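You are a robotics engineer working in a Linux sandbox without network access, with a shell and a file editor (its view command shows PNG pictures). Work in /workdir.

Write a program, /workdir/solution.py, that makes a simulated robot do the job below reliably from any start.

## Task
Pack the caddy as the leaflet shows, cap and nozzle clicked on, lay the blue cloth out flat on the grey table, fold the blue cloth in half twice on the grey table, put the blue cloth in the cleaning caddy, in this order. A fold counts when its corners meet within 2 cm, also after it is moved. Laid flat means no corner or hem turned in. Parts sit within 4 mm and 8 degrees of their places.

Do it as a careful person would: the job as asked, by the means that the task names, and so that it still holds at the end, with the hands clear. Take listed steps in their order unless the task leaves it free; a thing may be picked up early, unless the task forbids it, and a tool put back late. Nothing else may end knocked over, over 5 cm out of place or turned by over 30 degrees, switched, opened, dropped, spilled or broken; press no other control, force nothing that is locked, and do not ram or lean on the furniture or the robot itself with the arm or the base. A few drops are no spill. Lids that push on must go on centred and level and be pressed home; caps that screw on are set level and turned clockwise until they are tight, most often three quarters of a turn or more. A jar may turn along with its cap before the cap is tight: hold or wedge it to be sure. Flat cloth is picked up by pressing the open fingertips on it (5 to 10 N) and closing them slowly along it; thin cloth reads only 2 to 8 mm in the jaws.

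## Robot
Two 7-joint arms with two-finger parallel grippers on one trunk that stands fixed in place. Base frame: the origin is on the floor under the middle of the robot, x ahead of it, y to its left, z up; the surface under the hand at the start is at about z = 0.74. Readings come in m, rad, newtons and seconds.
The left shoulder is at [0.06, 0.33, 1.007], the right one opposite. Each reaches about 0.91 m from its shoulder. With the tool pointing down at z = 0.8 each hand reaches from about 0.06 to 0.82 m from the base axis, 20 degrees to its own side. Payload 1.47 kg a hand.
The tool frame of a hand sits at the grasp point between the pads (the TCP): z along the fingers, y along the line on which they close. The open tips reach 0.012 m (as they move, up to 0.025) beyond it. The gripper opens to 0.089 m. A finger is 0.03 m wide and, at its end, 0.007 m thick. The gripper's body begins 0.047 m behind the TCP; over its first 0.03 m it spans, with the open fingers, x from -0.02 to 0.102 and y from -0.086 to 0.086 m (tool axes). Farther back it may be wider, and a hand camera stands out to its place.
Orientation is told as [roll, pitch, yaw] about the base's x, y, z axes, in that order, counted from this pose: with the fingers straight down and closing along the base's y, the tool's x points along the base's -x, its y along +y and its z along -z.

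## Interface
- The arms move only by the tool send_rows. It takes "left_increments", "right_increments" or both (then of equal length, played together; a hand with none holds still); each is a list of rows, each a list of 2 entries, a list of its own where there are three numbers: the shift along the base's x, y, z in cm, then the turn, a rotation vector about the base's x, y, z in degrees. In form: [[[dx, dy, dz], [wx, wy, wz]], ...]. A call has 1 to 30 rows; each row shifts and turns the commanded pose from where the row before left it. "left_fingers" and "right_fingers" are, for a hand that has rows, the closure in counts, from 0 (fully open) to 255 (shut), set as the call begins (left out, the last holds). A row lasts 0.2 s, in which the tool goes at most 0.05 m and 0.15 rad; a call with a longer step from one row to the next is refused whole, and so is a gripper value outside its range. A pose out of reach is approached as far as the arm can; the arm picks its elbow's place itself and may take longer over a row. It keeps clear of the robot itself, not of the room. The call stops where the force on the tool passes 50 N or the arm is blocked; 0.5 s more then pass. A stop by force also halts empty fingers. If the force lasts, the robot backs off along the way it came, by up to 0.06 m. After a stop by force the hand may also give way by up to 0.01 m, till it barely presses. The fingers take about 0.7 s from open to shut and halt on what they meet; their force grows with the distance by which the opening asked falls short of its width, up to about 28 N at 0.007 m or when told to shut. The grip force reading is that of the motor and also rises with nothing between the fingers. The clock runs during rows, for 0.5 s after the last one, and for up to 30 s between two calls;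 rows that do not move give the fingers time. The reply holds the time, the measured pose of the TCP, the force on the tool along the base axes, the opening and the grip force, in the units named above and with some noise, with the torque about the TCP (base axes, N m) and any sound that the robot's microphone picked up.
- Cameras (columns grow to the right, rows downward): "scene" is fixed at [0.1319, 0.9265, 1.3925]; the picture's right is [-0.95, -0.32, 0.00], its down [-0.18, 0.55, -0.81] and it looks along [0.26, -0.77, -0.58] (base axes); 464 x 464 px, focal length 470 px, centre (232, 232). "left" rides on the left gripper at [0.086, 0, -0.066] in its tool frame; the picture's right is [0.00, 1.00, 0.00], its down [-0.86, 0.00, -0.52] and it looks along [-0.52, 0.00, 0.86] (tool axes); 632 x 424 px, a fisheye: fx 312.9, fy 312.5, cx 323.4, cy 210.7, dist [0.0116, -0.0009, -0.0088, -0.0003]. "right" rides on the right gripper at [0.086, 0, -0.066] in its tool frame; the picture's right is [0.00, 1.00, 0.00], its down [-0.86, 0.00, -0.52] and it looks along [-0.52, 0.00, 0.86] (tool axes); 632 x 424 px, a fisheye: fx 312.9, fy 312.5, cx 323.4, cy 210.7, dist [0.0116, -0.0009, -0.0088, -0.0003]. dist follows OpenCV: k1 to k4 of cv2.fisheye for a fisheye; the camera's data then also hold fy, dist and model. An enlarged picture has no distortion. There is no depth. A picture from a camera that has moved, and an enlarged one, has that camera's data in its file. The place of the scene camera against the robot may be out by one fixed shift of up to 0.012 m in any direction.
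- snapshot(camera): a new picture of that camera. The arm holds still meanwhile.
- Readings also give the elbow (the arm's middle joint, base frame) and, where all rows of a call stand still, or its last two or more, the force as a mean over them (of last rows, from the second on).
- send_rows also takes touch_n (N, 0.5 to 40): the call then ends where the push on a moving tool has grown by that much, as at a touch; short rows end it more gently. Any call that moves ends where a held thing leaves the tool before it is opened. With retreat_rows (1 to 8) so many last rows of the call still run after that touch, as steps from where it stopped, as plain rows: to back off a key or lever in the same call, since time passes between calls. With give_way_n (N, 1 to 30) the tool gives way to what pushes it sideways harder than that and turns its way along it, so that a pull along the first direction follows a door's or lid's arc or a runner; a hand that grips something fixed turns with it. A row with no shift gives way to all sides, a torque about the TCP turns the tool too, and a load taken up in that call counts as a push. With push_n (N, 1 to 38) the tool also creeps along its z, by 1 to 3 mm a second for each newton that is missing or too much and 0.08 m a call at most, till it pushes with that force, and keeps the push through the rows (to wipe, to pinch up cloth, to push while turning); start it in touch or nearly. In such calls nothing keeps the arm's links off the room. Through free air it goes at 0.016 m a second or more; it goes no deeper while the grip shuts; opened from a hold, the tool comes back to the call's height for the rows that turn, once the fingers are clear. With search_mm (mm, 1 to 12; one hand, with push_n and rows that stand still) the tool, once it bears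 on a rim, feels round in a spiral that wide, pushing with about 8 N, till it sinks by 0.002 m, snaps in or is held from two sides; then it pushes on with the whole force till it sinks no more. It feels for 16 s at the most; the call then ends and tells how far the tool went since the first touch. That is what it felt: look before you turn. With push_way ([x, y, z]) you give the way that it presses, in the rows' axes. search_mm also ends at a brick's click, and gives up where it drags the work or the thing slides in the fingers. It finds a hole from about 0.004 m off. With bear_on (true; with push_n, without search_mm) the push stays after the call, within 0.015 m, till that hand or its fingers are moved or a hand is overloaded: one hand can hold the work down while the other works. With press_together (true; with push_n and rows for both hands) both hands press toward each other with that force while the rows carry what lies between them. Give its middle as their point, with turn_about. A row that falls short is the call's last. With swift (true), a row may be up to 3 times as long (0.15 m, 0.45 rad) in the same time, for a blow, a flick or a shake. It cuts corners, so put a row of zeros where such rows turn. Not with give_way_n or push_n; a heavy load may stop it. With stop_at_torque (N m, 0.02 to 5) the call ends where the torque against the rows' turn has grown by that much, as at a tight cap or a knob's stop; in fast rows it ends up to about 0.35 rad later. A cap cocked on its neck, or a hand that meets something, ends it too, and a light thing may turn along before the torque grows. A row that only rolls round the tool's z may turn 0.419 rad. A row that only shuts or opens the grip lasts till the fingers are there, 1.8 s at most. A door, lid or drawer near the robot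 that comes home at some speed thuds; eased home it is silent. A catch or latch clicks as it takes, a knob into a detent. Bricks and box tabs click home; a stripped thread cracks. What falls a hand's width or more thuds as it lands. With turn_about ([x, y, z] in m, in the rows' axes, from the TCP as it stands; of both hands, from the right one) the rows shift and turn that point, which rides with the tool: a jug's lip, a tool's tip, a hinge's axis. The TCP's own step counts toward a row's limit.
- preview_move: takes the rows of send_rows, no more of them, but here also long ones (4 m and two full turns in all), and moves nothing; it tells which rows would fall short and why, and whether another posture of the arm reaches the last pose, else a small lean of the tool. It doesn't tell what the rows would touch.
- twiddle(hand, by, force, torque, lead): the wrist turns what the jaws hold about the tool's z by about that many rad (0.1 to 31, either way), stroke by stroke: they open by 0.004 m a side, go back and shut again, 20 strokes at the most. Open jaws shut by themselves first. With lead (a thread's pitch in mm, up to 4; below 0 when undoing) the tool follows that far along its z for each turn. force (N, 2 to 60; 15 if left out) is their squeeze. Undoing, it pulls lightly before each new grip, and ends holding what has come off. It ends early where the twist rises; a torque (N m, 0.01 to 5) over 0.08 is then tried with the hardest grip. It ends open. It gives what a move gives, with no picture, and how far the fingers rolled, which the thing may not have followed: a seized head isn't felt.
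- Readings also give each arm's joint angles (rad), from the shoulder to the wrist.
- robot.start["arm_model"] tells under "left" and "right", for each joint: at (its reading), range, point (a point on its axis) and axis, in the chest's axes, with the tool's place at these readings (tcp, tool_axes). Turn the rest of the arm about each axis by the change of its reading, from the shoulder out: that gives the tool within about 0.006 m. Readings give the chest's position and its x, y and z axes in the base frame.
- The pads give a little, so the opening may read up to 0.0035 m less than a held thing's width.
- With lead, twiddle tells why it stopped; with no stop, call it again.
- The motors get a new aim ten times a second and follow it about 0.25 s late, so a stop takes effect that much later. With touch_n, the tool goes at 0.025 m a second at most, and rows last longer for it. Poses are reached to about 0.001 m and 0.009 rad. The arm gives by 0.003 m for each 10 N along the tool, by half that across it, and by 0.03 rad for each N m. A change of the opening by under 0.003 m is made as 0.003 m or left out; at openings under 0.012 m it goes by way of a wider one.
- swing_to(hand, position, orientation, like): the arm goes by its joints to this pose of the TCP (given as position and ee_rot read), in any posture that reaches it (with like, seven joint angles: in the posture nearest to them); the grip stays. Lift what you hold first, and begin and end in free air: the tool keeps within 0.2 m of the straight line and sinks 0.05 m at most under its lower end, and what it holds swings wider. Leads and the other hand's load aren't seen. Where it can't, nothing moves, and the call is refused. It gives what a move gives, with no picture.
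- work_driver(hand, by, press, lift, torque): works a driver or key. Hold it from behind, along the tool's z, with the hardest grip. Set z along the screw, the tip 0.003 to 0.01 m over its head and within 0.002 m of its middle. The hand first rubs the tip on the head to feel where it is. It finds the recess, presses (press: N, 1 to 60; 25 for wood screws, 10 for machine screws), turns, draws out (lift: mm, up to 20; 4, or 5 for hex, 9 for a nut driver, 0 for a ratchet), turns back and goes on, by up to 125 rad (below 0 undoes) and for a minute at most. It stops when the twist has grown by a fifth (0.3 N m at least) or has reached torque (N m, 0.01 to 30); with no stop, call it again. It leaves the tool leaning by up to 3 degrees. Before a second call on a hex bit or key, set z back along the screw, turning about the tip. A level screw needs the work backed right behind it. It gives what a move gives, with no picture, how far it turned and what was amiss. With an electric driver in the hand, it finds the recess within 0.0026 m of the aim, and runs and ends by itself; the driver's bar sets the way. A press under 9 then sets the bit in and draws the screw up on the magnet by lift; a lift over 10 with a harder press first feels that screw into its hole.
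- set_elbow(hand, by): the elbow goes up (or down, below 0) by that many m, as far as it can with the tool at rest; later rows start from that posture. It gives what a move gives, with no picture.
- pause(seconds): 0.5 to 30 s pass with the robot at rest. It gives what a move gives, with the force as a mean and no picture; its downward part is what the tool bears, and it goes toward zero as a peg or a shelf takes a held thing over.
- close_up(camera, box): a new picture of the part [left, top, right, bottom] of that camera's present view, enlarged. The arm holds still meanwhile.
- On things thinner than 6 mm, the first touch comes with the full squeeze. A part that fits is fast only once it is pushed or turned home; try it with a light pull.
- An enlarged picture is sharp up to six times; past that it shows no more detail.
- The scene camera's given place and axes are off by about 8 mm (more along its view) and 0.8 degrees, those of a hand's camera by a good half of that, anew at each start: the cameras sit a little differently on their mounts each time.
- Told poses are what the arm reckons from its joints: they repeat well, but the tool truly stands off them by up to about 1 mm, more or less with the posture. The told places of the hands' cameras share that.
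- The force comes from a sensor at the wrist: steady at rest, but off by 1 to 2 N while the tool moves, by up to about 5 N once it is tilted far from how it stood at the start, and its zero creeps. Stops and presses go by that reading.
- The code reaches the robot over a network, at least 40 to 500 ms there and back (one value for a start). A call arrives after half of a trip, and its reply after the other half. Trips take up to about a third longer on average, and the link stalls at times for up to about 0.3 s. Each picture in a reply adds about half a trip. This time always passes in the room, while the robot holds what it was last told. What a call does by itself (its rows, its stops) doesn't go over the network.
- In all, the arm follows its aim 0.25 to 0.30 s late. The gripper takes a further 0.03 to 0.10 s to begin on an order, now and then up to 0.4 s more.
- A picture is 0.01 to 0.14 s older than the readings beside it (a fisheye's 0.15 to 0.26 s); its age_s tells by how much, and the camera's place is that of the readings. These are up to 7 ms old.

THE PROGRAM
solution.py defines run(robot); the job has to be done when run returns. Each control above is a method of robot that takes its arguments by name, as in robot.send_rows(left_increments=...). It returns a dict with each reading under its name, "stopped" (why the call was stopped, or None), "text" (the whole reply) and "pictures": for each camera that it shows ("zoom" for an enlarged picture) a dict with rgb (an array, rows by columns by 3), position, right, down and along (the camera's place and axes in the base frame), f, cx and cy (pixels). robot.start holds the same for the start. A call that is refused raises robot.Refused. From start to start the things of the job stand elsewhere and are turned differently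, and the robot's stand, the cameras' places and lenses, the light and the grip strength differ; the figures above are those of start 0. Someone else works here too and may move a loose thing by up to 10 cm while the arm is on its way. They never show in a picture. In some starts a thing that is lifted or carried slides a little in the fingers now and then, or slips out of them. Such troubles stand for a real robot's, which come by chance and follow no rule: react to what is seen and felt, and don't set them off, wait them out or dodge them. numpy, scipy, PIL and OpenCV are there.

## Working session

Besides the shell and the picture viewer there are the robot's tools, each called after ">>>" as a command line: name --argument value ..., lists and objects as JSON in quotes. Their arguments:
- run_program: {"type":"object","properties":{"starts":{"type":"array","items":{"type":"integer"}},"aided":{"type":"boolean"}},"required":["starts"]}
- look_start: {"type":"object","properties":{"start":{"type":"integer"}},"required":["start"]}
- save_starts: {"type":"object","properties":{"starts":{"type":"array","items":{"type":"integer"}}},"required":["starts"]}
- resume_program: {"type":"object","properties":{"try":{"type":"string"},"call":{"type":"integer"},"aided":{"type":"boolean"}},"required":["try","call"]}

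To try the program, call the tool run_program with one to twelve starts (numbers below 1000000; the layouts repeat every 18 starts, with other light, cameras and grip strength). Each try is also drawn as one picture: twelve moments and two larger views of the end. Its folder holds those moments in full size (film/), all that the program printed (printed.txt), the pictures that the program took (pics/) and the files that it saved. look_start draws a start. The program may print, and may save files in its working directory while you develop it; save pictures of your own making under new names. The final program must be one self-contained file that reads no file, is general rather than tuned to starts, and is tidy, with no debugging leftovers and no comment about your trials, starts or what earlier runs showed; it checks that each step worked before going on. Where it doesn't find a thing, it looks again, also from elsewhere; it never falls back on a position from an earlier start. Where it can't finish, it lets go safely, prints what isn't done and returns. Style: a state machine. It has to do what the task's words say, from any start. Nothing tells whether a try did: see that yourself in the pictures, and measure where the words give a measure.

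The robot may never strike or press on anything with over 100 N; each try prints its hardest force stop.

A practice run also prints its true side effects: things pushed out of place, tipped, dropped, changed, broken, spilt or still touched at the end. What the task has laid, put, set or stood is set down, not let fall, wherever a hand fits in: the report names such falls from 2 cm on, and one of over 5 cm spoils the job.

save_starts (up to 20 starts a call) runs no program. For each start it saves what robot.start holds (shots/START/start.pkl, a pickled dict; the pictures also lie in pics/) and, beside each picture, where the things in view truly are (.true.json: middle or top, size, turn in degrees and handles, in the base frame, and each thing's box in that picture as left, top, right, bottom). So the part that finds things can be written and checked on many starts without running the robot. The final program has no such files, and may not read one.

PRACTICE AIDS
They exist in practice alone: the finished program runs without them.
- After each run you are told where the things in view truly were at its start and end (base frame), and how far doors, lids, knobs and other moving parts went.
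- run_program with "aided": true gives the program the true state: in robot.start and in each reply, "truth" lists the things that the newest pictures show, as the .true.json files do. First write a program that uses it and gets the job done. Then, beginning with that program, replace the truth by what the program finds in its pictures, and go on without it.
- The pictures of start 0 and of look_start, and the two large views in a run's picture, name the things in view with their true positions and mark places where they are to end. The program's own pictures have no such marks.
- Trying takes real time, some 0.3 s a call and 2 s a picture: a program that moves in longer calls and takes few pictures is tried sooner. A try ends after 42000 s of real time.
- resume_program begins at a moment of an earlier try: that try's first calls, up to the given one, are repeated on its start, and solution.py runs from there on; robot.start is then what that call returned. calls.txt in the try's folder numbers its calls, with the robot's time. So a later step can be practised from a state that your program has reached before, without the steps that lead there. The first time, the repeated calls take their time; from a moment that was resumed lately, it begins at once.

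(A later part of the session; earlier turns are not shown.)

```bash
cd /workdir; cat src/c_parts*
```

```text
# ---------------------------------------------------------------- the parts

class Part:
    """A round part: its profile as (height, radius, colour up to the next ring) in mm, how it can rest, the image
    in which its edges show best, the score that a true fit reaches, and how closely its edges follow the profile."""

    def __init__(self, name, profile, tilts, edge_image, fair_fit=0.42, finest=0.0009):
        self.name, self.tilts, self.edge_image = name, np.radians(tilts), edge_image
        self.fair_fit, self.finest = fair_fit, finest
        self.heights, self.radii = np.array([ring[:2] for ring in profile]).T / 1000
        self.colours = [ring[2] for ring in profile[:-1]]
        self.length, self.radius = self.heights.max(), self.radii.max()

    def radius_at(self, height):
        return float(np.interp(height, self.heights[1:-1], self.radii[1:-1]))

    def rise(self, axis):
        """The height of its middle over its lowest point."""
        heights = (self.heights - self.length / 2) * axis[2] - self.radii * np.linalg.norm(axis[:2])
        return float(-heights.min())


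def redness(view, inside):
    return view.rgb @ np.float32([0.5, -1, 0.5])


def greenness(view, inside):
    return -redness(view, inside)


def blackness(view, inside):
    """Falls from a black part to whatever is beside it, but no further from its shadow to the lit table."""
    light = view.rgb.max(2)
    own = np.median(light[inside]) if inside.any() else 0.3
    return -0.6 * np.log(np.clip(light, 0.05, 1.6 * own + 0.03))


def lack_of_blue(view, inside):
    return -view.rgb[..., 2]


SPRAY = Part("spray", [(0, 0, "green"), (0, 16, "green"), (2, 18, "green"), (37, 18, "white"), (70.5, 18.3, "green"),
                       (77, 18.3, "green"), (83, 13.5, "green"), (83, 11, "white"), (94.5, 11, "white"),
                       (94.5, 6.8, "white"), (107, 6.8, "white"), (107, 0, None)], (0, 90), greenness)
BLOWER = Part("blower", [(0, 0, "red"), (0, 17.3, "red"), (2.5, 20.3, "red"), (28, 20.3, "red"), (40, 25.2, "red"),
                         (60, 25.2, "red"), (66, 22.5, "red"), (82, 9.4, "red"), (85, 9.4, "red"), (85, 3.8, None),
                         (95, 3.8, None), (95, 0, None)], (0, 82.6), redness)
CAP = Part("cap", [(0, 0, "green"), (0, 13.85, "green"), (28.3, 13.85, "green"), (30, 12.4, "green"), (30, 0, None)],
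           (0, 90, 180), greenness)
NOZZLE = Part("nozzle", [(0, 0, "dark"), (0, 7.15, "dark"), (15, 7.15, "dark"), (45.8, 2, "dark"), (45.8, 0, None)],
              (100, 0), blackness, 0.55)
BRUSH = Part("brush", [(0, 0, "yellow"), (0, 8, "yellow"), (15, 8, "yellow"), (66, 8, None), (83, 8, "dark"),
                       (106, 12.1, "dark"), (114, 5.6, "dark"), (114, 0, None)], (0, 88), lack_of_blue, 0.55, 0.002)
PARTS = (SPRAY, BRUSH, BLOWER, CAP, NOZZLE)


@dataclass
class Placed:
    """A part at a place: its middle, the direction of its top, and how well the picture bore that out."""
    part: Part
    centre: np.ndarray
    axis: np.ndarray
    score: float = 1.0

    def at(self, height):
        return self.centre + np.multiply.outer(np.asarray(height) - self.part.length / 2, self.axis)

    @property
    def tilt(self):
        return angle(self.axis, UP)

    @property
    def colours(self):
        """The colour of each section; the foot of a standing brush is hidden in its hole."""
        sunk = self.part is BRUSH and self.axis[2] > 0.5
        return [None, None, *self.part.colours[2:]] if sunk else self.part.colours

    def rings(self, count=20):
        first = unit(np.cross(self.axis, [0.13, 0.57, 0.81]))
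        turns = np.arange(count)[:, None] * 2 * np.pi / count
        spokes = np.cos(turns) * first + np.sin(turns) * np.cross(self.axis, first)
        return self.at(self.part.heights)[:, None] + self.part.radii[:, None, None] * spokes

    def moved(self, shift, rotation=np.eye(3)):
        return Placed(self.part, self.centre + shift, rotation @ self.axis, self.score)

    def stencil(self, eye, to_pixels, shape):
        """The number of the profile's section that shows in each pixel, from 1; 0 beside the part."""
        rings = np.int32(np.clip(to_pixels(self.rings()), -2000, 2000) * 16)
        heights = self.part.heights
        level = (eye - self.at(0)) @ self.axis
        image = np.zeros(shape, np.uint8)
        for i in np.argsort(-np.abs((heights[1:] + heights[:-1]) / 2 - level)):
            cv2.fillConvexPoly(image, cv2.convexHull(rings[i:i + 2].reshape(-1, 2)), int(i) + 1, shift=4)
        return image

    def cover(self, view):
        return self.stencil(view.origin, view.pixels, view.rgb.shape[:2]) > 0

    def outline(self, view, floor=0.0, hidden=False):
        """Points and normals of the coloured sections' silhouette, as far as it shows above that height."""
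        h, r = self.part.heights, self.part.radii
        level = (view.origin - self.at(0)) @ self.axis
        away = view.origin - self.at(level)
        facing, distance = unit(away), np.linalg.norm(away)
        faces = unit(np.c_[np.diff(h), -np.diff(r)])
        found, edges = [], [colour not in (None, "white") for colour in self.colours]
        for i, edged in enumerate(edges):
            foreshortened = (h[i + 1] - h[i]) * distance / np.hypot(distance, level - h[i])
            count = int(np.hypot(foreshortened, r[i + 1] - r[i]) / 0.002)
            for s in (np.arange(count) + 0.5) / max(count, 1) if edged and faces[i, 0] > 0.1 else ():
                height, radius = h[i] + s * (h[i + 1] - h[i]), r[i] + s * (r[i + 1] - r[i])
                cosine = faces[i] @ (radius, height - level) / (faces[i, 0] * distance)
                if abs(cosine) < 1:
                    found += [(height, radius, side * np.arccos(cosine), *faces[i]) for side in (1, -1)]
            for phi in np.arange(0.5, int(3000 * r[i])) * 2 * np.pi / max(int(3000 * r[i]), 1) if i else ():
                sight = np.array([distance * np.cos(phi) - r[i], level - h[i]])
                if edged and edges[i - 1] and (faces[i - 1] @ sight) * (faces[i] @ sight) < 0:
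                    normal = np.array([sight[1], -sight[0]])
                    found.append((h[i], r[i], phi, *(normal * np.sign(normal @ (faces[i - 1] + faces[i])))))
        height, radius, phi, outwards, upwards = np.array(found).T
        spokes = np.outer(np.cos(phi), facing) + np.outer(np.sin(phi), np.cross(self.axis, facing))
        points = self.at(height) + radius[:, None] * spokes
        normals = unit(outwards[:, None] * spokes + np.outer(upwards, self.axis))
        beside = points + 2.5 * view.grain(self.centre) * normals
        free = view.sample(self.cover(view) | view.fingers | hidden, beside) < 0.5
        return points[free & (points[:, 2] > floor)], normals[free & (points[:, 2] > floor)]


def resting(part, tilt, azimuth, support, view, point):
    """The part at rest in that way, with its middle on the line of sight to the point."""
    axis = np.cos(tilt) * UP + np.sin(tilt) * heading(azimuth)
    ray = point - view.origin
    return Placed(part, view.origin + ray * (support + part.rise(axis) - view.origin[2]) / ray[2], axis)


def ways_to_rest(part, supports):
    for tilt in part.tilts:
        yield from product((tilt,), np.arange(24) * np.pi / 12 if 0 < tilt < 3 else (0.0,), supports)


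def match_shapes(part, view, evidence, seed, supports):
    """Every way for the part to rest near that point, scored by how it covers its colours; best first."""
    cell, sight = part.length / 32, unit(seed - view.origin)
    across = unit(np.cross(sight, view.axes[1]))
    plane = np.array([across, np.cross(sight, across)])

    def to_cells(points):
        rays = points - view.origin
        return rays @ plane.T / (rays @ sight)[..., None] * np.linalg.norm(seed - view.origin) / cell + 32

    grid = seed + (np.dstack(np.meshgrid(np.arange(101), np.arange(101))) - 50) * cell @ plane
    unseen = np.nan_to_num(view.sample(view.fingers | (~view.on_table & (part is NOZZLE)), grid), nan=1.0)
    seen = {colour: np.nan_to_num(view.sample(image, grid)) for colour, image in evidence.items()}
    matches = []
    for tilt, azimuth, support in ways_to_rest(part, supports):
        tried = resting(part, tilt, azimuth, support, view, seed)
        sections = tried.stencil(view.origin, to_cells, (65, 65))
        around = cv2.dilate(np.uint8(sections > 0), np.ones((9, 9))) > 0
        score, area = 0.0, 1.0
        for colour in evidence:
            inside = np.array([False] + [own == colour for own in tried.colours])[sections]
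            score += cv2.matchTemplate(seen[colour], np.float32(inside * 2.0 - around), cv2.TM_CCORR)
            score += cv2.matchTemplate(unseen, np.float32(inside * 0.25), cv2.TM_CCORR)
            area += inside.sum()
        _, best, _, (column, row) = cv2.minMaxLoc(score, np.uint8(around[50:13:-1, 50:13:-1]))
        placed = resting(part, tilt, azimuth, support, view, grid[row + 32, column + 32])
        matches.append(replace(placed, score=best / area))
    return sorted(matches, key=lambda placed: -placed.score)


def in_work_area(point):
    """On the table, and short of the leaflet and the basket."""
    x, y = point[:2]
    return NEAR_EDGE - 0.03 < x < (FAR_EDGE if y > -0.2 else 0.69) and abs(y) < 0.72


def spot(part, view, room, near=None):
    """Rough places of the part in a picture, each as its list of matches."""
    taken = view.fingers | room.hides(view, but=part)
    evidence = {colour: view.coloured(colour) & ~taken for colour in dict.fromkeys(part.colours[::-1]) if colour}
    width = max(1, int(min(0.25 * part.radius, 0.003) / view.grain(view.on_level(view.size / 2, TABLE))))
    seeds = []
    for colour in (colour for colour in evidence if colour != "white"):
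        solid = cv2.morphologyEx(np.uint8(evidence[colour]), cv2.MORPH_OPEN, np.ones((width, width)))
        _, _, stats, middles = cv2.connectedComponentsWithStats(solid)
        for pixels, middle in zip(stats[1:, cv2.CC_STAT_AREA], middles[1:]):
            for height in (0.02, 0.09) if part is SPRAY or part is BRUSH and colour == "dark" else (0.02,):
                seed = view.on_level(middle, TABLE + height)
                share = pixels * view.grain(seed) ** 2 / (part.radius * min(part.length, 4 * part.radius))
                close = near is None or np.linalg.norm((seed - near)[:2]) < 0.14
                if close and 0.15 < share < 6 and in_work_area(seed):
                    seeds.append((abs(np.log(share / 1.3)) + (colour == "dark"), seed))
    seeds = [seed for _, seed in sorted(seeds, key=lambda pair: pair[0])[:8]]
    places = [match_shapes(part, view, evidence, seed, room.supports(seed, 0.05)) for seed in seeds]
    places = [[placed for placed in matches if in_work_area(placed.centre) and room.bears(placed, 0.012)]
              for matches in places]
    for matches in places:
        matches[:3] = sorted(matches[:3], key=lambda placed: -placed.score - 0.05 * room.bears(placed, 0.004))
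    return [matches for matches in places if matches and matches[0].score > 0.3]


def merit(placed):
    """A rough match's score, made up for what the parts of several colours lose by them."""
    return placed.score * (1.65 if placed.part in (SPRAY, BRUSH) else 1.0)


def sightings(parts, view, room, near=None):
    """Rough places of these parts, the likeliest first; none overlaps a better one of its part, or another's best."""
    kept, claims = [], []
    for matches in sorted((m for part in parts for m in spot(part, view, room, near)), key=lambda m: -merit(m[0])):
        part, cover = matches[0].part, matches[0].cover(view)
        rivals = [claim for claim, only in claims if only in (None, part)]
        if all((cover & claim).sum() < 0.35 * min(cover.sum(), claim.sum()) for claim in rivals):
            claims.append((cover, part if any(known[0].part is part for known in kept) else None))
            kept.append(matches)
    return kept


def ruled_out(placed, view, seen):
    """Whether the close view that shows the seen part has no room for that other one, or shows its place bare."""
    spine, other_spine = (p.at(np.linspace(0.15, 0.85, 9) * p.part.length) for p in (placed, seen))
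    if np.linalg.norm(spine[:, None] - other_spine, axis=-1).min() < 0.6 * (placed.part.radius + seen.part.radius):
        return True
    shown = view.sample(view.fingers | seen.cover(view), spine) < 0.5
    own = np.any([view.coloured(colour) for colour in set(placed.part.colours) - {None}], axis=0)
    width = int(0.016 / view.grain(placed.centre))
    return shown.all() and not (view.sample(cv2.dilate(np.uint8(own), np.ones((width, width))), spine) > 0.5).any()


def settle(placed, view, plane=np.eye(3), step=0.0):
    """Slides and turns a roughly placed part in a plane, to where most of its outline meets some edge."""
    points, normals = placed.outline(view)
    if len(points) < 12:
        return placed
    image, every = placed.part.edge_image(view, placed.cover(view)), len(points) // 45 + 1
    step = max(view.grain(placed.centre), placed.part.length / 100, step)
    shifts = step * np.array(list(product(range(-9, 10), repeat=2))) @ plane[:2]
    best = (0.0, placed)
    for yaw in np.radians(range(-14, 15, 2)) if abs(placed.axis @ plane[2]) < 0.9 else (0.0,):
        R = turn(yaw * plane[2])
        tried = placed.centre + (points[::every] - placed.centre) @ R.T + shifts[:, None]
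        across = 0.8 * step * normals[::every] @ R.T
        fall = np.nan_to_num(view.sample(image, tried - across) - view.sample(image, tried + across))
        scores = np.sqrt(np.clip(np.maximum(fall, -0.5 * fall), 0, 0.15)).mean(1)
        if scores.max() > best[0]:
            best = (scores.max(), placed.moved(shifts[scores.argmax()], R))
    return best[1]


def fit_outline(start, view, shifts, turns, farthest=0.004, **shown):
    """Moves a placed part onto its edges. The priors hold it to its start: each row is a direction over its spread."""
    placed, image = start, start.part.edge_image(view, start.cover(view))
    for reach in np.geomspace(farthest, start.part.finest, 5 if farthest > 0.002 else 3):
        reach = max(reach, 2.5 * view.grain(start.centre))
        points, normals = placed.outline(view, **shown)
        if len(points) < 12:
            return replace(start, score=0.0)
        leans = np.cross(placed.axis, turns)
        prior_rows = np.r_[np.c_[shifts, 0 * shifts], np.c_[0 * leans, leans], np.eye(6) * np.repeat([30, 1], 3)]
        prior_misses = np.r_[shifts @ (start.centre - placed.centre), turns @ (start.axis - placed.axis), [0] * 6]
        equations = edge_equations(view, image, points, normals, placed.centre, reach, 0.03)
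        step, met = robust_solution(*equations, reach / 6, prior_rows, prior_misses)
        placed = replace(placed.moved(step[:3], turn(step[3:])), score=met)
    return placed


def fit_resting(start, view):
    level = np.eye(3)[:2] if abs(start.axis[2]) > 0.99 else UP[None]
    return fit_outline(settle(start, view), view, UP[None] / 0.0002, level / 0.004, start.part.length / 40)


def fit_held(expected, view):
    """The place of a part between the pads; a green one shows well enough to be followed over a longer slide."""
    R = view.tool[1]
    turns = np.array([R[:, 1] / 0.002, np.cross(expected.axis, R[:, 1]) / 0.015])
    fits = [fit_outline(expected, view, R.T / [[0.0015], [0.0002], [0.0015]], turns)]
    for x, z in product((-0.005, 0, 0.005), repeat=2) if expected.part in (SPRAY, CAP) else ():
        fits.append(fit_outline(expected.moved(R @ [x, 0, z]), view, R.T / [[0.003], [0.0008], [0.003]], turns))
    return max(fits, key=lambda placed: placed.score - 15 * np.linalg.norm(placed.centre - expected.centre))


def by_edges(expected, view, room):
    """Rough matches close to where the part is expected, found by its edges where light or shadow blurs its colours."""
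    colour, rise = expected.part.colours[2], expected.part.rise(expected.axis)
    own = np.array([False] + [section == colour for section in expected.colours])
    axes = (expected.axis, expected.axis * [-1, -1, 1]) if abs(expected.axis[2]) < 0.5 else (expected.axis,)
    others = [at_height(expected.centre, support + rise) for support in room.supports(expected.centre, 0.012)]
    centres = [expected.centre] + [centre for centre in others if abs(centre[2] - expected.centre[2]) > 0.012]
    matches = [settle(Placed(expected.part, *place, 0.45), view, step=0.0015) for place in product(centres, axes)]
    covers = [own[placed.stencil(view.origin, view.pixels, view.rgb.shape[:2])] for placed in matches]
    return [placed for placed, cover in zip(matches, covers) if view.coloured(colour)[cover].sum() > 0.35 * cover.sum()]


def shows_shoulder(bottle, view):
    """Whether the picture has the bottle's colour where its shoulder should be."""
    ring = bottle.at(0.076) + 0.85 * bottle.part.radius_at(0.076) * SPOKES
    return np.mean(view.sample(view.coloured(bottle.part.colours[0]), ring) > 0.5) > 0.25


def wrong_way_round(cap, view):
    """Whether the picture has the cap's hollow end, with its deeper, uneven or duller green, where the closed one
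    should be, or the reverse. Ends that are seen edge on tell nothing."""
    facing, green = unit(view.origin - cap.centre) @ cap.axis, view.coloured("green")
    middle, spokes = cap.at(CAP.length * (facing > 0)), unit(cap.rings(48)[1] - cap.at(0))
    end = view.sample(view.rgb, middle + np.linspace(0.001, 0.008, 6)[:, None, None] * spokes)
    rim = view.sample(view.rgb[..., 1] * green, middle + np.linspace(0.01, 0.0135, 8)[:, None, None] * spokes)
    whole = view.rgb[cap.cover(view) & green]
    if abs(facing) < 0.25 or len(whole) < 50 or np.isnan(end).any():
        return False
    deeper = np.percentile(end[..., 0] / end[..., 1], 30) < 0.73 * np.percentile(whole[:, 0] / whole[:, 1], 70)
    uneven = np.percentile(end[..., 1], 70) > 1.35 * np.percentile(end[..., 1], 20)
    duller = np.median(end[..., 1]) < 0.6 * np.median(rim.max(0))
    return (deeper or uneven or duller) == (facing > 0)


def propped_up(placed, view, room):
    """A lying part with its top end lifted on to the board, if that is where the end appears."""
    part = placed.part
    heights = np.array([[TABLE + part.radii[1]], [BOARD_TOP + part.radii[-2]]])
    foot, tip = view.on_level(view.pixels(placed.at([0, part.length])), heights)
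    floors = look_up(room.floors(), np.array([foot, tip]))
    if abs(placed.axis[2]) > 0.3 or not np.allclose(floors, [TABLE, BOARD_TOP]):
        return replace(placed, score=0.0)
    return fit_resting(Placed(part, (foot + tip) / 2, unit(tip - foot)), view)


def askew_in(hole, part, view):
    """The part with its foot in that hole, sunk or stuck, leaning the way that best covers its colours."""
    colours = sorted(set(part.colours) - {None})
    kinds = np.array([0] + [0 if own is None else 1 + colours.index(own) for own in Placed(part, hole, UP).colours])
    seen = np.select([view.coloured(colour) for colour in colours], 1 + np.arange(len(colours)))[::2, ::2]

    def agreement(placed):
        sections = placed.stencil(view.origin, lambda points: view.pixels(points) / 2, seen.shape)
        shown = kinds[sections] * ~view.fingers[::2, ::2]
        return 3 * (seen[shown > 0] == shown[shown > 0]).sum() - (shown > 0).sum()

    axes = [unit([x, y, 1]) for x, y in product(np.linspace(-0.4, 0.4, 21), repeat=2) if np.hypot(x, y) < 0.41]
    fits = []
    for foot in (HOLE_FLOOR + 0.001, hole[2] - 0.006):
        to_middle = part.length / 2 - np.array([0.005, 0.005, 0])
        leans = (Placed(part, at_height(hole, foot) + to_middle * axis, axis) for axis in axes)
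        fits.append(fit_outline(max(leans, key=agreement), view, np.eye(3) / 0.002, np.eye(3) / 0.05))
    sunk, stuck = fits
    return stuck if stuck.score > sunk.score + 0.15 else sunk


def pin_down(matches, view, room):
    """The exact place of a part from its rough matches."""
    kinds = {}
    for placed in matches:
        forward = placed.axis[:2] @ matches[0].axis[:2] >= 0
        kinds.setdefault((round(placed.tilt, 2), round(placed.centre[2], 3), forward), placed)
    fits = [fit_resting(placed, view) for placed in kinds.values() if placed.score > matches[0].score - 0.35]
    best = max(fits, key=lambda placed: placed.score + 0.3 * room.bears(placed, 0.003))
    propped = propped_up(best, view, room)
    if propped.score > max(best.score - 0.03, 0.4):
        return propped
    if best.score < 0.45:
        loose = fit_outline(best, view, UP[None] / 0.01, np.eye(3) / 0.3)
        best = replace(loose, score=loose.score - 0.15) if loose.score > best.score + 0.2 else best
    if best.part is CAP and wrong_way_round(best, view):
        best = replace(fit_resting(replace(best, axis=-best.axis), view), score=best.score)
    return best


# ---------------------------------------------------------------- the caddy and the board

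class Slab:
    """A flat wooden thing, in its own frame: its outline, its pockets, its round holes and its pegs."""

    def __init__(self, top, colour, outline, pockets=(), holes=(), pegs=()):
        self.top, self.colour, self.outline = top, colour, self.corners(*outline)
        self.pockets, self.holes, self.pegs = [self.corners(*pocket) for pocket in pockets], holes, pegs
        points, outward = [], []
        for corners, way in [(self.outline, 1)] + [(pocket, -1) for pocket in self.pockets]:
            for a, b in zip(corners, np.roll(corners, -1, 0)):
                shares = np.linspace(0.05, 0.95, int(np.linalg.norm(b - a) / 0.012) + 4)
                points += list(a + shares[:, None] * (b - a))
                outward += [way * unit(np.cross(b - a, UP))] * len(shares)
        for x, y, radius in holes if pockets else ():
            points += list([x, y, 0] + radius * SPOKES)
            outward += list(-SPOKES)
        self.edge_points, self.edge_outward = np.array(points), np.array(outward)

    @staticmethod
    def corners(left, near, right, far):
        return np.array([[left, near, 0], [right, near, 0], [right, far, 0], [left, far, 0]])


SPOKES = np.array([heading(a) for a in np.arange(20) * np.pi / 10])
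HOLES = {SPRAY: (-0.085, 0.118, 0.0195), BRUSH: (0.0, 0.118, 0.0091), BLOWER: (0.085, 0.118, 0.0215)}
CADDY = Slab(CADDY_TOP, "tan", (-0.123, -0.155, 0.123, 0.155), [(-0.118, -0.15, 0.118, 0.078)], HOLES.values())
BOARD = Slab(BOARD_TOP, "wood", (-0.04, -0.16, 0.04, 0.16), holes=[(0, 0, 0.009)], pegs=[(0, 0.06, 0), (0, -0.06, 0)])


@dataclass
class Laid:
    """A slab on the table, by the middle of its top and its turn, and how well the picture bore that out."""
    slab: Slab
    centre: np.ndarray
    yaw: float
    score: float = 1.0

    def place(self, own):
        return self.centre + np.asarray(own, float) @ turn(self.yaw * UP).T

    def own(self, point):
        return (np.asarray(point, float) - self.centre) @ turn(self.yaw * UP)


def wood_image(view):
    return view.rgb @ np.float32([0.8, 0.4, -0.5])


def spot_slab(slab, view, room):
    """A slab's rough place: its edges are tried at every turn round the patch that best fills its outline."""
    cell = 0.004
    grid = np.dstack([*np.meshgrid(np.arange(0.0, 1.0, cell), np.arange(-0.95, 0.75, cell)), np.zeros((425, 250))])
    grid += slab.top * UP
    wood = np.nan_to_num(view.sample(view.coloured(slab.colour) & ~view.fingers, grid))
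    for laid in (laid for known, laid in room.slabs.items() if known is not slab):
        wood[(np.abs(laid.own(grid)) < laid.slab.outline[2] + 0.01)[..., :2].all(-1)] = 0
    filled = 0.0
    for yaw in np.arange(18) * np.pi / 18:
        corners = Laid(slab, np.zeros(3), yaw).place(slab.outline)[:, :2] / cell + 55
        inside = cv2.fillConvexPoly(np.zeros((111, 111), np.float32), np.int32(corners), 1)
        filled = np.maximum(filled, cv2.filter2D(wood, -1, 2 * inside - cv2.dilate(inside, np.ones((19, 19)))))
    filled[(grid[..., 0] < NEAR_EDGE) | (grid[..., 0] > FAR_EDGE) | (np.abs(grid[..., 1]) > 0.62)] = 0
    image = view.sample(wood_image(view), grid)
    slopes = [np.clip(np.nan_to_num(cv2.Sobel(image, cv2.CV_32F, *order)), -0.8, 0.8) for order in ((1, 0), (0, 1))]
    shifts = np.array(list(product(range(-11, 12), repeat=2)))
    best = Laid(slab, grid[0, 0], 0.0, 0.0)
    while best.score < 0.5 and filled.max() > 0.1 * inside.sum():
        seed = grid[np.unravel_index(filled.argmax(), filled.shape)]
        filled[np.linalg.norm(grid - seed, axis=-1) < 0.2] = 0
        for yaw in np.arange(180) * np.pi / 90:
            cells = np.rint((Laid(slab, seed, yaw).place(slab.edge_points) - grid[0, 0])[:, :2] / cell).astype(int)
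            columns, rows = np.clip(cells + shifts[:, None], 0, np.array(image.shape[::-1]) - 1).transpose(2, 0, 1)
            normals = slab.edge_outward @ turn(yaw * UP).T
            scores = -(slopes[0][rows, columns] * normals[:, 0] + slopes[1][rows, columns] * normals[:, 1]).mean(1)
            if scores.max() > best.score:
                best = Laid(slab, seed + np.r_[shifts[scores.argmax()] * cell, 0], yaw, scores.max())
    return best


def fit_slab(laid, view, hidden):
    """Moves a slab onto its edges; the score is the share of those in view that are met. It may seem to lean a little,
    since the arm doesn't know its own pose exactly."""
    slab, image, lean = laid.slab, wood_image(view), np.zeros(3)
    spread = np.array([0.01, 0.01, 0.001, 0.007, 0.007, 0.05])
    for reach in (0.005, 0.004, 0.0025, 0.0015, 0.001):
        reach = max(reach, 2 * view.grain(laid.centre))
        shown = view.sample(hidden | view.fingers, laid.place(slab.edge_points)) < 0.5
        if shown.sum() < 12:
            return replace(laid, score=0.0)
        R = turn(lean) @ turn(laid.yaw * UP)
        points, outward = laid.centre + slab.edge_points[shown] @ R.T, slab.edge_outward[shown] @ R.T
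        normals = across_view(view, points, np.cross(UP, outward), outward)
        equations = edge_equations(view, image, points, normals, laid.centre, reach, 0.03)
        step, met = robust_solution(*equations, reach / 5, np.diag(1 / spread),
                                    np.r_[0, 0, slab.top - laid.centre[2], -lean] / spread)
        laid, lean = Laid(slab, laid.centre + step[:3], laid.yaw + step[5], met), lean + step[3:] * [1, 1, 0]
    return replace(laid, centre=at_height(laid.centre, slab.top))
```

```bash
cd /workdir; cat src/g_pack.py | head -330
```

```text
# ---------------------------------------------------------------- moving about

class GiveUp(Exception):
    """The job can't be finished; the message says why."""


def overhead(x, y, z=1.16, lean=31):
    """The pose that has the hand's camera over that point; at the usual lean it looks straight down."""
    R = tool_axes(0.0, np.radians(lean))
    return np.array([x, y, z]) - R @ [0.086, 0, -0.066], R


def is_low(R):
    """Whether a hand turned like that sees what is before it at a grazing angle."""
    return R[2, 2] > -0.62 or R[2, 0] < -0.3


LOAD_HEADROOM = 0.045
PARKED = {hand: (np.array([0.25, 0.64 * side, 1.02]), tool_axes(0.6 * side)) for hand, side in SIDE.items()}
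LOOKOUTS = [(0.42, 0.33), (0.58, 0.2), (0.34, 0.0), (0.42, -0.4), (0.58, -0.15), (0.34, 0.47), (0.52, 0.5),
            (0.5, -0.58)]


class Worker:
    """What every stage of the job needs: safe travel, looking round, and a count of attempts."""

    def __init__(self, robot):
        self.body = Body(robot)
        self.cameras = Cameras(self.body)
        self.room = Room([arm.shoulder for arm in self.body.arms.values()])
        self.attempts = Counter()

    def attempt(self, what, limit):
        self.attempts[what] += 1
        if self.attempts[what] > limit:
            raise GiveUp(f"could not {what}")
        return self.attempts[what]

    def go(self, routes, step=Body.STEP, gap=None, **options):
        gaps = None if gap is None else dict.fromkeys(routes, gap)
        return self.body.follow(self.body.through(routes, step), gaps, **options)

    def shift(self, hands, shifts, step=Body.STEP, gap=None, **options):
        """Moves the hands through places that are given from where each of them is."""
        routes = {hand: [(self.body.at(hand) + shift, None) for shift in shifts] for hand in hands}
        return self.go(routes, step, gap, **options)

    def route(self, hand, p, R, obstacles, load):
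        """Poses from here to there, raised wherever the hand would pass too close over something; a load gets more
        room, since it may swing down between the pads."""
        way = [self.body.pose(hand)] + self.body.way_round(hand, p, R, 12)
        places, turns = (np.array(column) for column in zip(*way))
        points = np.concatenate(hand_shape(0.03, max(self.body.gap(hand), 0.03) if load is not None else FULL_GAP))
        points, headroom = (points, 0.02) if load is None else (np.r_[points, load], LOAD_HEADROOM)
        lifts = np.maximum(headroom - obstacles.clearance(places, turns, points, 0.02), 0)
        lifts = np.max([np.roll(np.pad(lifts, 1), by) for by in (-1, 0, 1)], axis=0)[1:-1]
        return list(zip(places + lifts[:, None] * UP, turns)) + [(p, R)]

    def change_posture(self, hand, p, R):
        """Lifts the hand well clear and swings the arm into its usual posture on the way to a pose."""
        def aloft(p, R):
            places = np.linspace(at_height(p, 1.02), [0.42, 0.25 * SIDE[hand], 1.02], 6)
            arm = self.body.arms[hand]
            return places[np.minimum(arm.slack(arm.postures(places, np.array([R] * 6))), 0.25).argmax()], R

        here, turned = self.body.pose(hand)
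        if here[2] < 1.0:
            rising = [(at_height(here, max(here[2], 0.93)), None), aloft(here, turned)]
            self.go({hand: rising})
        self.body.swing(hand, *aloft(p, R))

    def path_to(self, hand, p, R, obstacles, load):
        path = self.body.rows_along(hand, self.route(hand, p, R, obstacles, load)) + [(p, R)] * 2
        if self.body.keeps_posture(hand, path):
            return path
        self.change_posture(hand, p, R)
        return self.body.rows_along(hand, self.route(hand, p, R, obstacles, load)) + [(p, R)] * 2

    def travel(self, goals, load=None, but=(), gaps=None):
        """Takes hands to poses clear of everything known, and tells whether they got there."""
        away = {hand: goal for hand, goal in goals.items() if not self.body.is_at(hand, *goal)}
        gaps = gaps or {}
        paths = {hand: [goals[hand]] * 2 for hand, gap in gaps.items() if abs(self.body.gap(hand) - gap) > 0.003}
        if away:
            obstacles = Obstacles(self.room.heights(but))
            paths |= {hand: self.path_to(hand, *goal, obstacles, load) for hand, goal in away.items()}
        if paths and self.body.follow(paths, {hand: gap for hand, gap in gaps.items() if hand in paths})["stopped"]:
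            return False
        for hand, goal in goals.items():
            if not self.body.is_at(hand, *goal, 0.005) and self.body.is_at(hand, *goal, 0.03):
                self.body.move(hand, *goal)
        return all(self.body.is_at(hand, *goal, 0.005) for hand, goal in goals.items())

    def park(self, hand):
        if not self.body.is_at(hand, *PARKED[hand], 0.03):
            self.travel({hand: PARKED[hand]}, gaps={hand: FULL_GAP})

    def look_down_on(self, x, y):
        hand = "left" if y >= 0 else "right"
        if SIDE[hand] * self.body.at(other(hand))[1] > -0.3 or abs(y) < 0.1:
            self.park(other(hand))
        self.travel({hand: overhead(x, y)}, gaps={hand: FULL_GAP})
        return self.cameras.look(hand)

    def see_slab(self, slab, view, hidden=False):
        """Finds the caddy or the board anew in a wide view; what is packed in the caddy moves with it."""
        rough = spot_slab(slab, view, self.room)
        laid = fit_slab(rough, view, self.room.hides(view) | hidden)
        if rough.score > 0.45 and laid.score > 0.55:
            self.room.lay(laid)
        return rough.score > 0.45 and laid.score > 0.55

    def confirm_slab(self, slab, view, hidden):
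        """Tells whether a view shows the caddy or the board about where it was, and notes its exact place."""
        laid = fit_slab(self.room.slabs[slab], view, self.room.hides(view) | hidden)
        if laid.score > 0.55:
            self.room.lay(laid)
        return laid.score > 0.55

    def push_board(self, side, costs, distance):
        """Pushes against one of the board's long sides with the shut fingers of the left hand, at the best of those
        places along it."""
        board, arm, ways = self.room.slabs[BOARD], self.body.arms["left"], list(product(costs, (1, -1)))
        p = np.array([at_height(board.place([side * 0.064, along, 0]), TABLE + 0.032) for along, _ in ways])
        R = np.array([tool_axes(board.yaw + flip * np.pi / 2) for _, flip in ways])
        clear = Obstacles(self.room.heights()).clearance(p, R, np.concatenate(hand_shape(0, 0)), 0.0025) > 0
        best = np.argmax(np.minimum(arm.slack(arm.postures(p, R)), 0.3) + clear - [costs[along] for along, _ in ways])
        p, R, push = p[best], R[best], -side * heading(board.yaw)
        self.park("right")
        if not self.travel({"left": (p + 0.035 * UP, R)}, gaps={"left": 0}):
            return
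        if not self.body.move("left", p, R, step=0.005, touch_n=4)["stopped"]:
            self.body.move("left", p + distance * push, R, step=0.005, touch_n=15)
        self.go({"left": [(p, R), (p + 0.06 * UP, R)]})

    def see_parts(self, view):
        """Notes where the loose parts are, and gives all their sightings. A standing brush hardly shows from above,
        so the board's hole counts as a sighting of it, to be checked from close by like any other."""
        found = [matches[0] for matches in sightings(set(PARTS) - self.room.packed, view, self.room)]
        if BOARD in self.room.slabs and not self.attempts["carry the brush"]:
            in_hole = at_height(self.room.slabs[BOARD].centre, HOLE_FLOOR + BRUSH.length / 2)
            found.append(Placed(BRUSH, in_hole, UP, 0.48))
        for placed in sorted(found, key=lambda placed: merit(placed) - self.room.doubt(placed)):
            if merit(placed) - self.room.doubt(placed) > 0.3:
                self.room.parts[placed.part] = placed
        return found


# ---------------------------------------------------------------- packing the caddy

STEM_PROBES = 0.0012 * np.array([(0, 0), (-2, 0), (2, 0), (-1, 1.7), (1, -1.7), (-1, -1.7), (1, 1.7), (-4, 0), (4, 0),
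                                 (-6, 0), (6, 0), (-3, 1.7), (-3, -1.7), (3, 1.7), (3, -1.7), (-8, 0), (8, 0)])


class Packer(Worker):
    """The states that take the five parts to their places, in the leaflet's order."""

    def __init__(self, robot):
        super().__init__(robot)
        self.part = self.trip = self.held = None
        self.failed, self.false_leads, self.clicked = [], [], False

    def look_round(self):
        """Learns how the cameras sit and finds the caddy, the board, the parts and the cloth."""
        self.travel({hand: overhead(0.57, 0.22 * side) for hand, side in SIDE.items()}, gaps=BOTH_OPEN)
        far = {hand: self.cameras.calibrate(hand) for hand in HANDS}
        self.travel({"left": overhead(*LOOKOUTS[0]), "right": overhead(*LOOKOUTS[3])})
        near = {hand: self.cameras.look(hand) for hand in HANDS}
        for slab, hand in ((CADDY, "right"), (BOARD, "left")):
            any(self.see_slab(slab, view) for view in (near[hand], far[hand], far[other(hand)]))
        for view in (*near.values(), *far.values()):
            self.room.see_cloth(view)
        self.see_parts(far["left"])
        self.see_parts(near["left"])
        return self.next_part if CADDY in self.room.slabs else self.find_caddy

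    def find_caddy(self):
        x, y = LOOKOUTS[(2 + self.attempt("find the caddy", 6)) % len(LOOKOUTS)]
        return self.next_part if self.see_slab(CADDY, self.look_down_on(x, y)) else self.find_caddy

    def next_part(self):
        part = next((part for part in PARTS if part not in self.room.packed), None)
        if part is not self.part:
            self.part, self.failed, self.false_leads = part, [], []
        if part is None:
            return self.after_packing
        return self.reach_for_part if part is SPRAY and part in self.room.parts else self.find_part

    def find_part(self):
        """Looks from above, first near where the part was last seen and then from elsewhere."""
        last = self.room.parts.get(self.part)
        near = np.array(LOOKOUTS[0]) if last is None else last.centre[:2]
        self.attempt(f"find the {self.part.name}", 8)

        def promise(placed):
            misled = sum(np.linalg.norm((placed.centre - lead)[:2]) < 0.02 for lead in self.false_leads)
            return merit(placed) - 0.2 * misled

        for x, y in sorted(LOOKOUTS, key=lambda lookout: np.linalg.norm(lookout - near)):
            view = self.look_down_on(x, y)
            self.see_slab(BOARD if y > 0 else CADDY, view)
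            self.room.see_cloth(view)
            leads = [placed for placed in self.see_parts(view) if placed.part is self.part and promise(placed) > 0.33]
            if leads:
                self.room.parts[self.part] = max(
                    leads, key=lambda placed: promise(placed) - min(np.linalg.norm(placed.centre[:2] - near), 0.3))
                return self.reach_for_part
        self.false_leads = []
        return self.find_part

    def see_seated(self, view):
        """The part at its place in the caddy, if that is what the picture shows."""
        self.confirm_slab(CADDY, view, seat_of(self.part, self.room).cover(view))
        seen = fit_outline(seat_of(self.part, self.room), view, np.eye(3) / 0.003, np.eye(3)[:2] / 0.02,
                           floor=CADDY_TOP + 0.003)
        return seen if seen.score > 0.4 and self.is_seated(seen) else None

    def see_part(self, hand, expected):
        """The exact place of the part, looked for where it should be and then in the whole view."""
        def promise(place):
            placed, rough_score = place
            return placed.score + 1.5 * rough_score - 2.5 * min(np.linalg.norm(placed.centre - expected.centre), 0.1)

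        for points in (expected.rings(), None):
            view = self.cameras.look(hand, points, 0.025)
            if np.linalg.norm(expected.centre - seat_of(self.part, self.room).centre) < 0.045:
                seen = self.see_seated(view)
                if seen is not None:
                    return seen
            rivals = {self.part, CAP} if self.part is SPRAY else {self.part}
            leads = [m for m in sightings(rivals, view, self.room, expected.centre) if m[0].part is self.part]
            leads = leads[:3] + [by_edges(expected, view, self.room)] * (points is not None)
            places = [(pin_down(matches, view, self.room), matches[0].score) for matches in leads if matches]
            best, _ = max(places, key=promise, default=(replace(expected, score=0.0), 0))
            if self.part is BRUSH:
                best = self.see_brush_askew(best, expected, view) or best
            if best.score > self.part.fair_fit:
                self.see_surroundings(view, best)
                return best if points is not None else replace(best, score=0.0)
        return None

    def see_brush_askew(self, best, expected, view):
        """The brush as it leans in the board's or the caddy's hole, unless the best fit has it upright in there."""
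        for slab, own in ((BOARD, np.zeros(3)), (CADDY, [*HOLES[BRUSH][:2], 0])):
            laid = self.room.slabs.get(slab)
            near = laid is not None and np.linalg.norm((laid.place(own) - expected.centre)[:2]) < 0.04
            if near and self.confirm_slab(slab, view, best.cover(view)):
                hole = self.room.slabs[slab].place(own)
                if best.score > BRUSH.fair_fit and best.tilt < 0.1 and np.linalg.norm((best.centre - hole)[:2]) < 0.005:
                    return None
                askew = askew_in(hole, BRUSH, view)
                return askew if askew.score > best.score - 0.03 and askew.tilt > 0.1 else None
        return None

    def see_surroundings(self, view, seen):
        """Sets right what a close view of a part shows of the board and of the other loose parts."""
        if BOARD in self.room.slabs:
            self.confirm_slab(BOARD, view, seen.cover(view))
        for part in set(self.room.parts) - self.room.packed - {seen.part}:
            if ruled_out(self.room.parts[part], view, seen):
                del self.room.parts[part]

    def plan(self):
        patience = 1 - min(self.attempts[f"move the {self.part.name} on"], 3) / 3
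        return Planner(self.body, self.room, self.part, self.failed).plan(self.room.parts[self.part], patience)

    def reach_for_part(self):
        """Brings a hand before the part and has a close look; goes on when the plan still holds after it."""
        self.attempt(f"reach the {self.part.name}", 16)
        expected, trip = self.room.parts[self.part], self.plan()
        if trip is None:
            hand = "left" if expected.centre[1] > 0 else "right"
            goal = self.viewpoint(hand, expected.centre)
        else:
            hand, goal = trip.hand, (stand_off(trip.pick.p, trip.pick.R), trip.pick.R)
        self.park(other(hand))
        if not self.travel({hand: goal}, gaps={hand: FULL_GAP}) and trip is not None:
            self.failed.append((hand, trip.pick.p, trip.pick.R))
            return self.reach_for_part
        seen = self.see_part(hand, expected)
        if seen is None:
            self.false_leads.append(expected.centre)
            self.failed += [(hand, trip.pick.p, trip.pick.R)] if trip else []
            return self.find_part
        self.room.parts[self.part] = seen
        if seen.score:
            self.false_leads = [lead for lead in self.false_leads if np.linalg.norm((lead - seen.centre)[:2]) > 0.02]
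        if self.is_seated(seen):
            return self.note_packed
        self.trip = self.plan()
        if self.trip is None:
            return self.make_room if seen.score else self.reach_for_part
        pick = self.trip.pick
        is_before = self.trip.hand == hand and self.body.is_at(hand, stand_off(pick.p, pick.R), pick.R, 0.035)
        ready = seen.score and is_before
        return self.grasp_part if ready else self.reach_for_part

    def viewpoint(self, hand, point):
        """An easy pose from which the hand's camera has that point near the middle of its picture."""
        arm = self.body.arms[hand]
        R = np.array([tool_axes(azimuth, lean) for azimuth in np.arange(12) * np.pi / 6 for lean in (0.15, 0.5)])
        p = at_height(point, max(point[2], TABLE + 0.03)) - 0.12 * R[..., 2]
        q = arm.postures(p, R)
        effort = np.nan_to_num(np.abs(q - self.body.joints(hand)).sum(1))
        best = np.argmax(np.minimum(arm.slack(q), 0.4) - 0.02 * effort)
        return p[best], R[best]

    def make_room(self):
        """Pushes the board a little away from a part that lies too close to it for a finger."""
        placed, board = self.room.parts[self.part], self.room.slabs.get(BOARD)
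        self.attempt(f"get at the {self.part.name}", 3)
        beside = board is not None and (np.abs(board.own(placed.centre)[:2]) < BOARD.outline[2, :2] + 0.05).all()
        if not beside or placed.centre[2] - placed.part.rise(placed.axis) > TABLE + 0.006:
            return self.find_part
        x, y, _ = board.own(placed.centre)
        places = [y + way * (placed.part.length / 2 + apart) for way, apart in product((-1, 1), (0.025, 0.05))]
        self.push_board(np.sign(x), {along: abs(along - y) + 5 * along ** 2 for along in places}, 0.034)
        return self.find_part

    def is_seated(self, placed):
        seat = seat_of(placed.part, self.room)
        return np.linalg.norm(placed.centre - seat.centre) < 0.005 and angle(placed.axis, seat.axis) < 0.12

    def holds_part(self):
        width = self.trip.grip.width(self.part)
        return 0.7 * width < self.body.gap(self.trip.hand) < width + 0.003

    def grasp_part(self):
```

```bash
cd /workdir; sed -n 331,600p src/g_pack.py
```

```text
        hand, pick, placed = self.trip.hand, self.trip.pick, self.room.parts[self.part]
        self.attempt(f"pick up the {self.part.name}", 9)
        before = pick.p - 0.03 * pick.R[:, 2]
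        self.go({hand: [(stand_off(pick.p, pick.R), pick.R), (before, None)]}, 0.015, pick.opening)
        self.body.move(hand, pick.p, pick.R, step=0.005, touch_n=4)
        if self.body.is_at(hand, pick.p, pick.R, 0.0025):
            self.body.still([hand], 1, {hand: 0})
            if self.holds_part():
                p, R = self.body.pose(hand)
                self.held = Placed(self.part, (placed.centre - p) @ R * [1, 0, 1], unit(placed.axis @ R * [1, 0, 1]))
                return self.carry_part
        self.failed.append((hand, pick.p, pick.R))
        self.let_go(hand, pick.opening)
        return self.reach_for_part

    def let_go(self, hand, opening):
        p, R = self.body.pose(hand)
        self.body.still([hand], 1, {hand: opening})
        self.go({hand: [(p - 0.03 * R[:, 2], R), (stand_off(p, R, 0.01), R)]}, 0.015)

    def in_hand(self):
        p, R = self.body.pose(self.trip.hand)
        return Placed(self.part, p + R @ self.held.centre, R @ self.held.axis)

    def pose_for(self, target, R):
        """The tool pose, turned as little as may be from R, that has the held part at the target."""
        axis = R @ self.held.axis
        R = turn(unit(np.cross(axis, target.axis)) * angle(axis, target.axis)) @ R
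        return target.centre - R @ self.held.centre, R

    def carry_to(self, p, R):
        return self.travel({self.trip.hand: (p, R)}, self.held.rings(8).reshape(-1, 3), but=(self.part,))

    def carry_part(self):
        """Takes the part before its seat or over its stopover; a low hand first has a look at the seat from above."""
        trip, hand = self.trip, self.trip.hand
        self.attempt(f"carry the {self.part.name}", 14)
        if trip.final and is_low(trip.place.R):
            camera_side = azimuth_of(np.cross(UP, trip.place.R[:, 1]))
            R = np.array([tool_axes(camera_side, lean) for lean in (0.35, 0.1, -0.15, -0.35)])
            mouth, arm = trip.target.at(ENTRY[self.part]), self.body.arms[hand]
            p = mouth - R @ [0.05, 0, 0.12]
            steepest = np.minimum(arm.slack(arm.postures(p, R)), 0.08).argmax()
            arrived = self.carry_to(p[steepest], R[steepest])
            if arrived and self.holds_part() and not self.see_seat(self.cameras.look(hand, mouth, 0.075)):
                return self.find_seat
        target = seat_of(self.part, self.room) if trip.final else trip.target
        p, R = self.pose_for(target, trip.place.R)
        goal = stand_off(p, R, ENTRY[self.part] + 0.02) if trip.final else p + LOAD_HEADROOM * UP
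        arrived = self.holds_part() and self.carry_to(goal, R)
        if not self.holds_part():
            return self.part_dropped
        if not arrived:
            self.failed.append((hand, trip.place.p, trip.place.R))
            return self.replan_carry(well_held=not self.body.has_bumped(hand))
        return self.aim_part if trip.final else self.set_part_down

    def replan_carry(self, well_held=True):
        """Finds another end for the trip; a part that is badly held or won't go in is put down, to be taken afresh."""
        to_seat = well_held and self.attempts[f"seat the {self.part.name}"] % 3 != 2 and self.base_is_packed()
        trip = Planner(self.body, self.room, self.part, self.failed).onward(self.trip, to_seat)
        if trip is None:
            raise GiveUp(f"found nowhere to put the {self.part.name}")
        self.trip = trip
        return self.carry_part

    def base_is_packed(self):
        return self.part not in BASES or BASES[self.part][0] in self.room.packed

    def part_dropped(self):
        below = at_height(self.in_hand().centre, TABLE + self.part.radius)
        self.room.parts[self.part] = Placed(self.part, below, heading(0))
        self.false_leads, self.held = [], None
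        return self.find_part

    def feel_down(self, hand, p, R):
        """Lowers the hand towards a pose till it meets something, and tells how far above the pose that was."""
        self.body.move(hand, p - 0.002 * UP, R, step=0.003, touch_n=3)
        return self.body.at(hand)[2] - p[2]

    def press(self, hand, force, rows, **options):
        """Bears down with that force, and notes the click of a part that goes home."""
        reply = self.body.still([hand], rows, push_n=force, push_way=[0, 0, -1], **options)
        self.clicked |= any(sound in reply["text"] for sound in ("snap", "click"))

    def set_part_down(self):
        hand, target = self.trip.hand, self.trip.target
        self.attempts[f"move the {self.part.name} on"] += 1
        p, R = self.pose_for(target, self.trip.place.R)
        landed = self.body.move(hand, p + 0.012 * UP, R, step=0.005, touch_n=7)["stopped"]
        if not landed and self.feel_down(hand, p, R) < -0.0015:
            self.press(hand, 2, 2)
        self.release()
        return self.reach_for_part if self.base_is_packed() else self.next_part

    def release(self):
        self.room.parts[self.part], self.held = self.in_hand(), None
        self.let_go(self.trip.hand, self.trip.place.opening)

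    def see_held(self, view):
        """Finds how the part sits in the fingers by now: it can only have slid and turned along the pads."""
        seen = fit_held(self.in_hand(), view)
        if seen.score > 0.45:
            p, R = view.tool
            self.held = Placed(self.part, (seen.centre - p) @ R * [1, 0, 1], seen.axis @ R)
        return seen

    def see_seat(self, view):
        """Finds the caddy, or the bottle that takes the part, where it was expected."""
        in_place = self.confirm_slab(CADDY, view, self.in_hand().cover(view))
        if self.part not in BASES:
            return in_place
        base = fit_outline(self.room.parts[BASES[self.part][0]], view, UP[None] / 0.0005, np.eye(3)[:2] / 0.01,
                           floor=CADDY_TOP + 0.003, hidden=self.in_hand().cover(view))
        if base.score > 0.5:
            self.room.parts[base.part] = base
        return base.score > 0.5 or in_place and shows_shoulder(base, view)

    def aim_part(self):
        """Looks at the part in the hand and at its seat, which may have been moved meanwhile."""
        hand, seat = self.trip.hand, seat_of(self.part, self.room)
        view = self.cameras.look(hand, np.concatenate([seat.rings(), self.in_hand().rings()]), 0.035)
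        if self.see_held(view).score < 0.3 and self.part is CAP and wrong_way_round(self.in_hand(), view):
            return self.replan_carry(well_held=False)
        return self.seat_part if is_low(view.tool[1]) or self.see_seat(view) else self.find_seat

    def find_seat(self):
        """Looks for the caddy from high up, past the held part; a bottle that has left it is no longer packed."""
        hand, tries = self.trip.hand, self.attempt(f"see where the {self.part.name} goes", 6)
        x, y = self.room.slabs[CADDY].centre[:2] + [-0.09, 0.07 * SIDE[hand] * (1 - tries % 2)]
        self.carry_to(*overhead(x, y, 1.2))
        view = self.cameras.look(hand)
        base, hidden = BASES[self.part][0] if self.part in BASES else None, self.in_hand().cover(view)
        found = self.see_slab(CADDY, view, hidden) or self.confirm_slab(CADDY, view, hidden)
        if found and base and not shows_shoulder(self.room.parts[base], view):
            self.room.packed.discard(base)
        return self.replan_carry if self.holds_part() else self.part_dropped

    def seat_part(self):
        """Feels the part into its place, searching round where it lands on the rim, and presses a push fit home."""
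        hand, seat, entry = self.trip.hand, seat_of(self.part, self.room), ENTRY[self.part]
        tries, pushed_on = self.attempt(f"seat the {self.part.name}", 7), self.part in BASES
        p, R = self.pose_for(seat, self.trip.place.R)
        above = p + (entry + 0.008) * UP
        self.go({hand: [(above + 0.008 * UP, R), (above, None), (above, None)]}, 0.02)
        if not self.holds_part():
            return self.part_dropped

        def on_rim():
            return not self.clicked and self.body.at(hand)[2] - p[2] > 0.7 * entry

        self.clicked = False
        if self.part is NOZZLE:
            met = self.find_stem(hand, p, R)
        else:
            met = self.feel_down(hand, p, R) > -0.0012 or not pushed_on
        if met and self.part is NOZZLE:
            self.push_home(hand)
        if met and (on_rim() or self.part is NOZZLE and not self.clicked):
            self.press(hand, 36 if pushed_on else 8, 3, search_mm=5)
        if met and pushed_on:
            self.push_home(hand)
        elif met and self.body.at(hand)[2] - p[2] > 0.0015:
            self.press(hand, 5, 2)
        if not met or on_rim():
            self.body.move(hand, above + 0.015 * UP, R, step=0.01)
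            self.failed += [(hand, self.trip.place.p, self.trip.place.R)] * (tries > 1)
            return self.find_seat
        self.release()
        return self.check_seat

    def find_stem(self, hand, p, R):
        """Touches down round the aim till the nozzle sinks deeper at some places than at others, and leaves it at the
        middle of those: only there is its mouth over the stem. Pushed anywhere else, it would tip in the fingers."""
        def touch(place):
            z = p[2] + max(ENTRY[NOZZLE], *heights) + 0.004
            self.go({hand: [(at_height(self.body.at(hand), z), R), (at_height(place, z), R)]})
            return self.feel_down(hand, place, R)

        forward = unit(at_height(R[:, 2] + 0.1 * R[:, 0], 0))
        todo = list(p + STEM_PROBES @ [forward, np.cross(UP, forward)])
        places, heights = [], []
        while todo and np.ptp(heights or 0) < 0.0012:
            place = todo.pop(0)
            height = touch(place) if heights else self.feel_down(hand, place, R)
            if height > 0.004:
                places, heights = places + [place], heights + [height]
            elif heights:
                todo = [other_place for other_place in todo if np.linalg.norm(other_place - place) > 0.007]
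            else:
                return False
        deep = np.array(places)[np.array(heights) <= max(min(heights), max(heights) - 0.0009)]
        return np.allclose(deep, place) or touch(deep.mean(0)) > 0.004

    def push_home(self, hand):
        """Pushes hard unless the part has clicked already, and takes the load off again."""
        if not self.clicked:
            self.press(hand, 37, 6)
        if self.body.force(hand)[2] > 5:
            self.press(hand, 2, 2)

    def check_seat(self):
        """Looks whether the part is in its place; for a push fit it is the click that counts."""
        hand, seat = self.trip.hand, seat_of(self.part, self.room)
        self.body.still([hand], 1, {hand: FULL_GAP})
        seen = self.see_seated(self.cameras.look(hand, seat.rings(), 0.04))
        if seen is None and self.part not in BASES:
            return self.reach_for_part
        self.room.parts[self.part] = seen or seat_of(self.part, self.room)
        return self.note_packed

    def note_packed(self):
        if self.part in BASES and not self.clicked:
            return self.press_home
        self.room.packed.add(self.part)
        self.clicked = False
        return self.next_part

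    def press_home(self):
        """Sets a part that hasn't clicked yet upright between the pads, from two sides, and presses on its top."""
        hand, seat, arm = "right", seat_of(self.part, self.room), self.body.arms["right"]
        self.attempt(f"click the {self.part.name} on", 4)
        R = np.array([tool_axes(azimuth) for azimuth in np.arange(12) * np.pi / 6])
        width = 2 * self.part.radius
        p = seat.at(0.006) + tip_length(width) * UP
        slack = arm.slack(arm.postures(np.array([p] * 12), R))
        best = np.argmax(np.min([np.roll(slack, by) for by in range(4)], axis=0))
        self.park("left")
        self.body.move(hand, self.body.at(hand) + 0.02 * UP)
        if not self.travel({hand: (p + 0.06 * UP, R[best])}, gaps={hand: FULL_GAP}):
            return self.reach_for_part
        for turned, last in ((R[best], False), (R[best - 3], True)):
            self.body.move(hand, p + 0.06 * UP, turned)
            if not self.body.move(hand, p + 0.004 * UP, turned, step=0.005, touch_n=4)["stopped"]:
                self.body.still([hand], 1, {hand: 0})
            is_there = abs(self.body.gap(hand) - width) < 0.004
            if is_there and last:
                self.press(hand, 18, 3)
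                self.press(hand, 2, 2)
            self.let_go(hand, FULL_GAP)
            if not is_there:
                return self.find_base
        p = seat.at(self.part.length) + tip_length(0) * UP + 0.0035 * turned[:, 1] * (self.part is NOZZLE)
        self.body.move(hand, p + 0.025 * UP, gap=0, step=0.002)
        if self.feel_down(hand, p - 0.003 * UP, turned) > 0:
            self.push_home(hand)
            self.clicked |= abs(self.body.at(hand)[2] - p[2]) < 0.0015
        self.body.move(hand, p + 0.04 * UP, turned, step=0.02)
        self.trip = replace(self.trip, hand=hand)
        return self.check_seat

    def find_base(self):
        """The fingers didn't find the part on its bottle: either the caddy has been moved, or the part has come off."""
        before = seat_of(self.part, self.room).centre
        self.see_slab(CADDY, self.look_down_on(*before[:2]))
        moved = np.linalg.norm(seat_of(self.part, self.room).centre - before) > 0.005
        return self.press_home if moved else self.find_part
```

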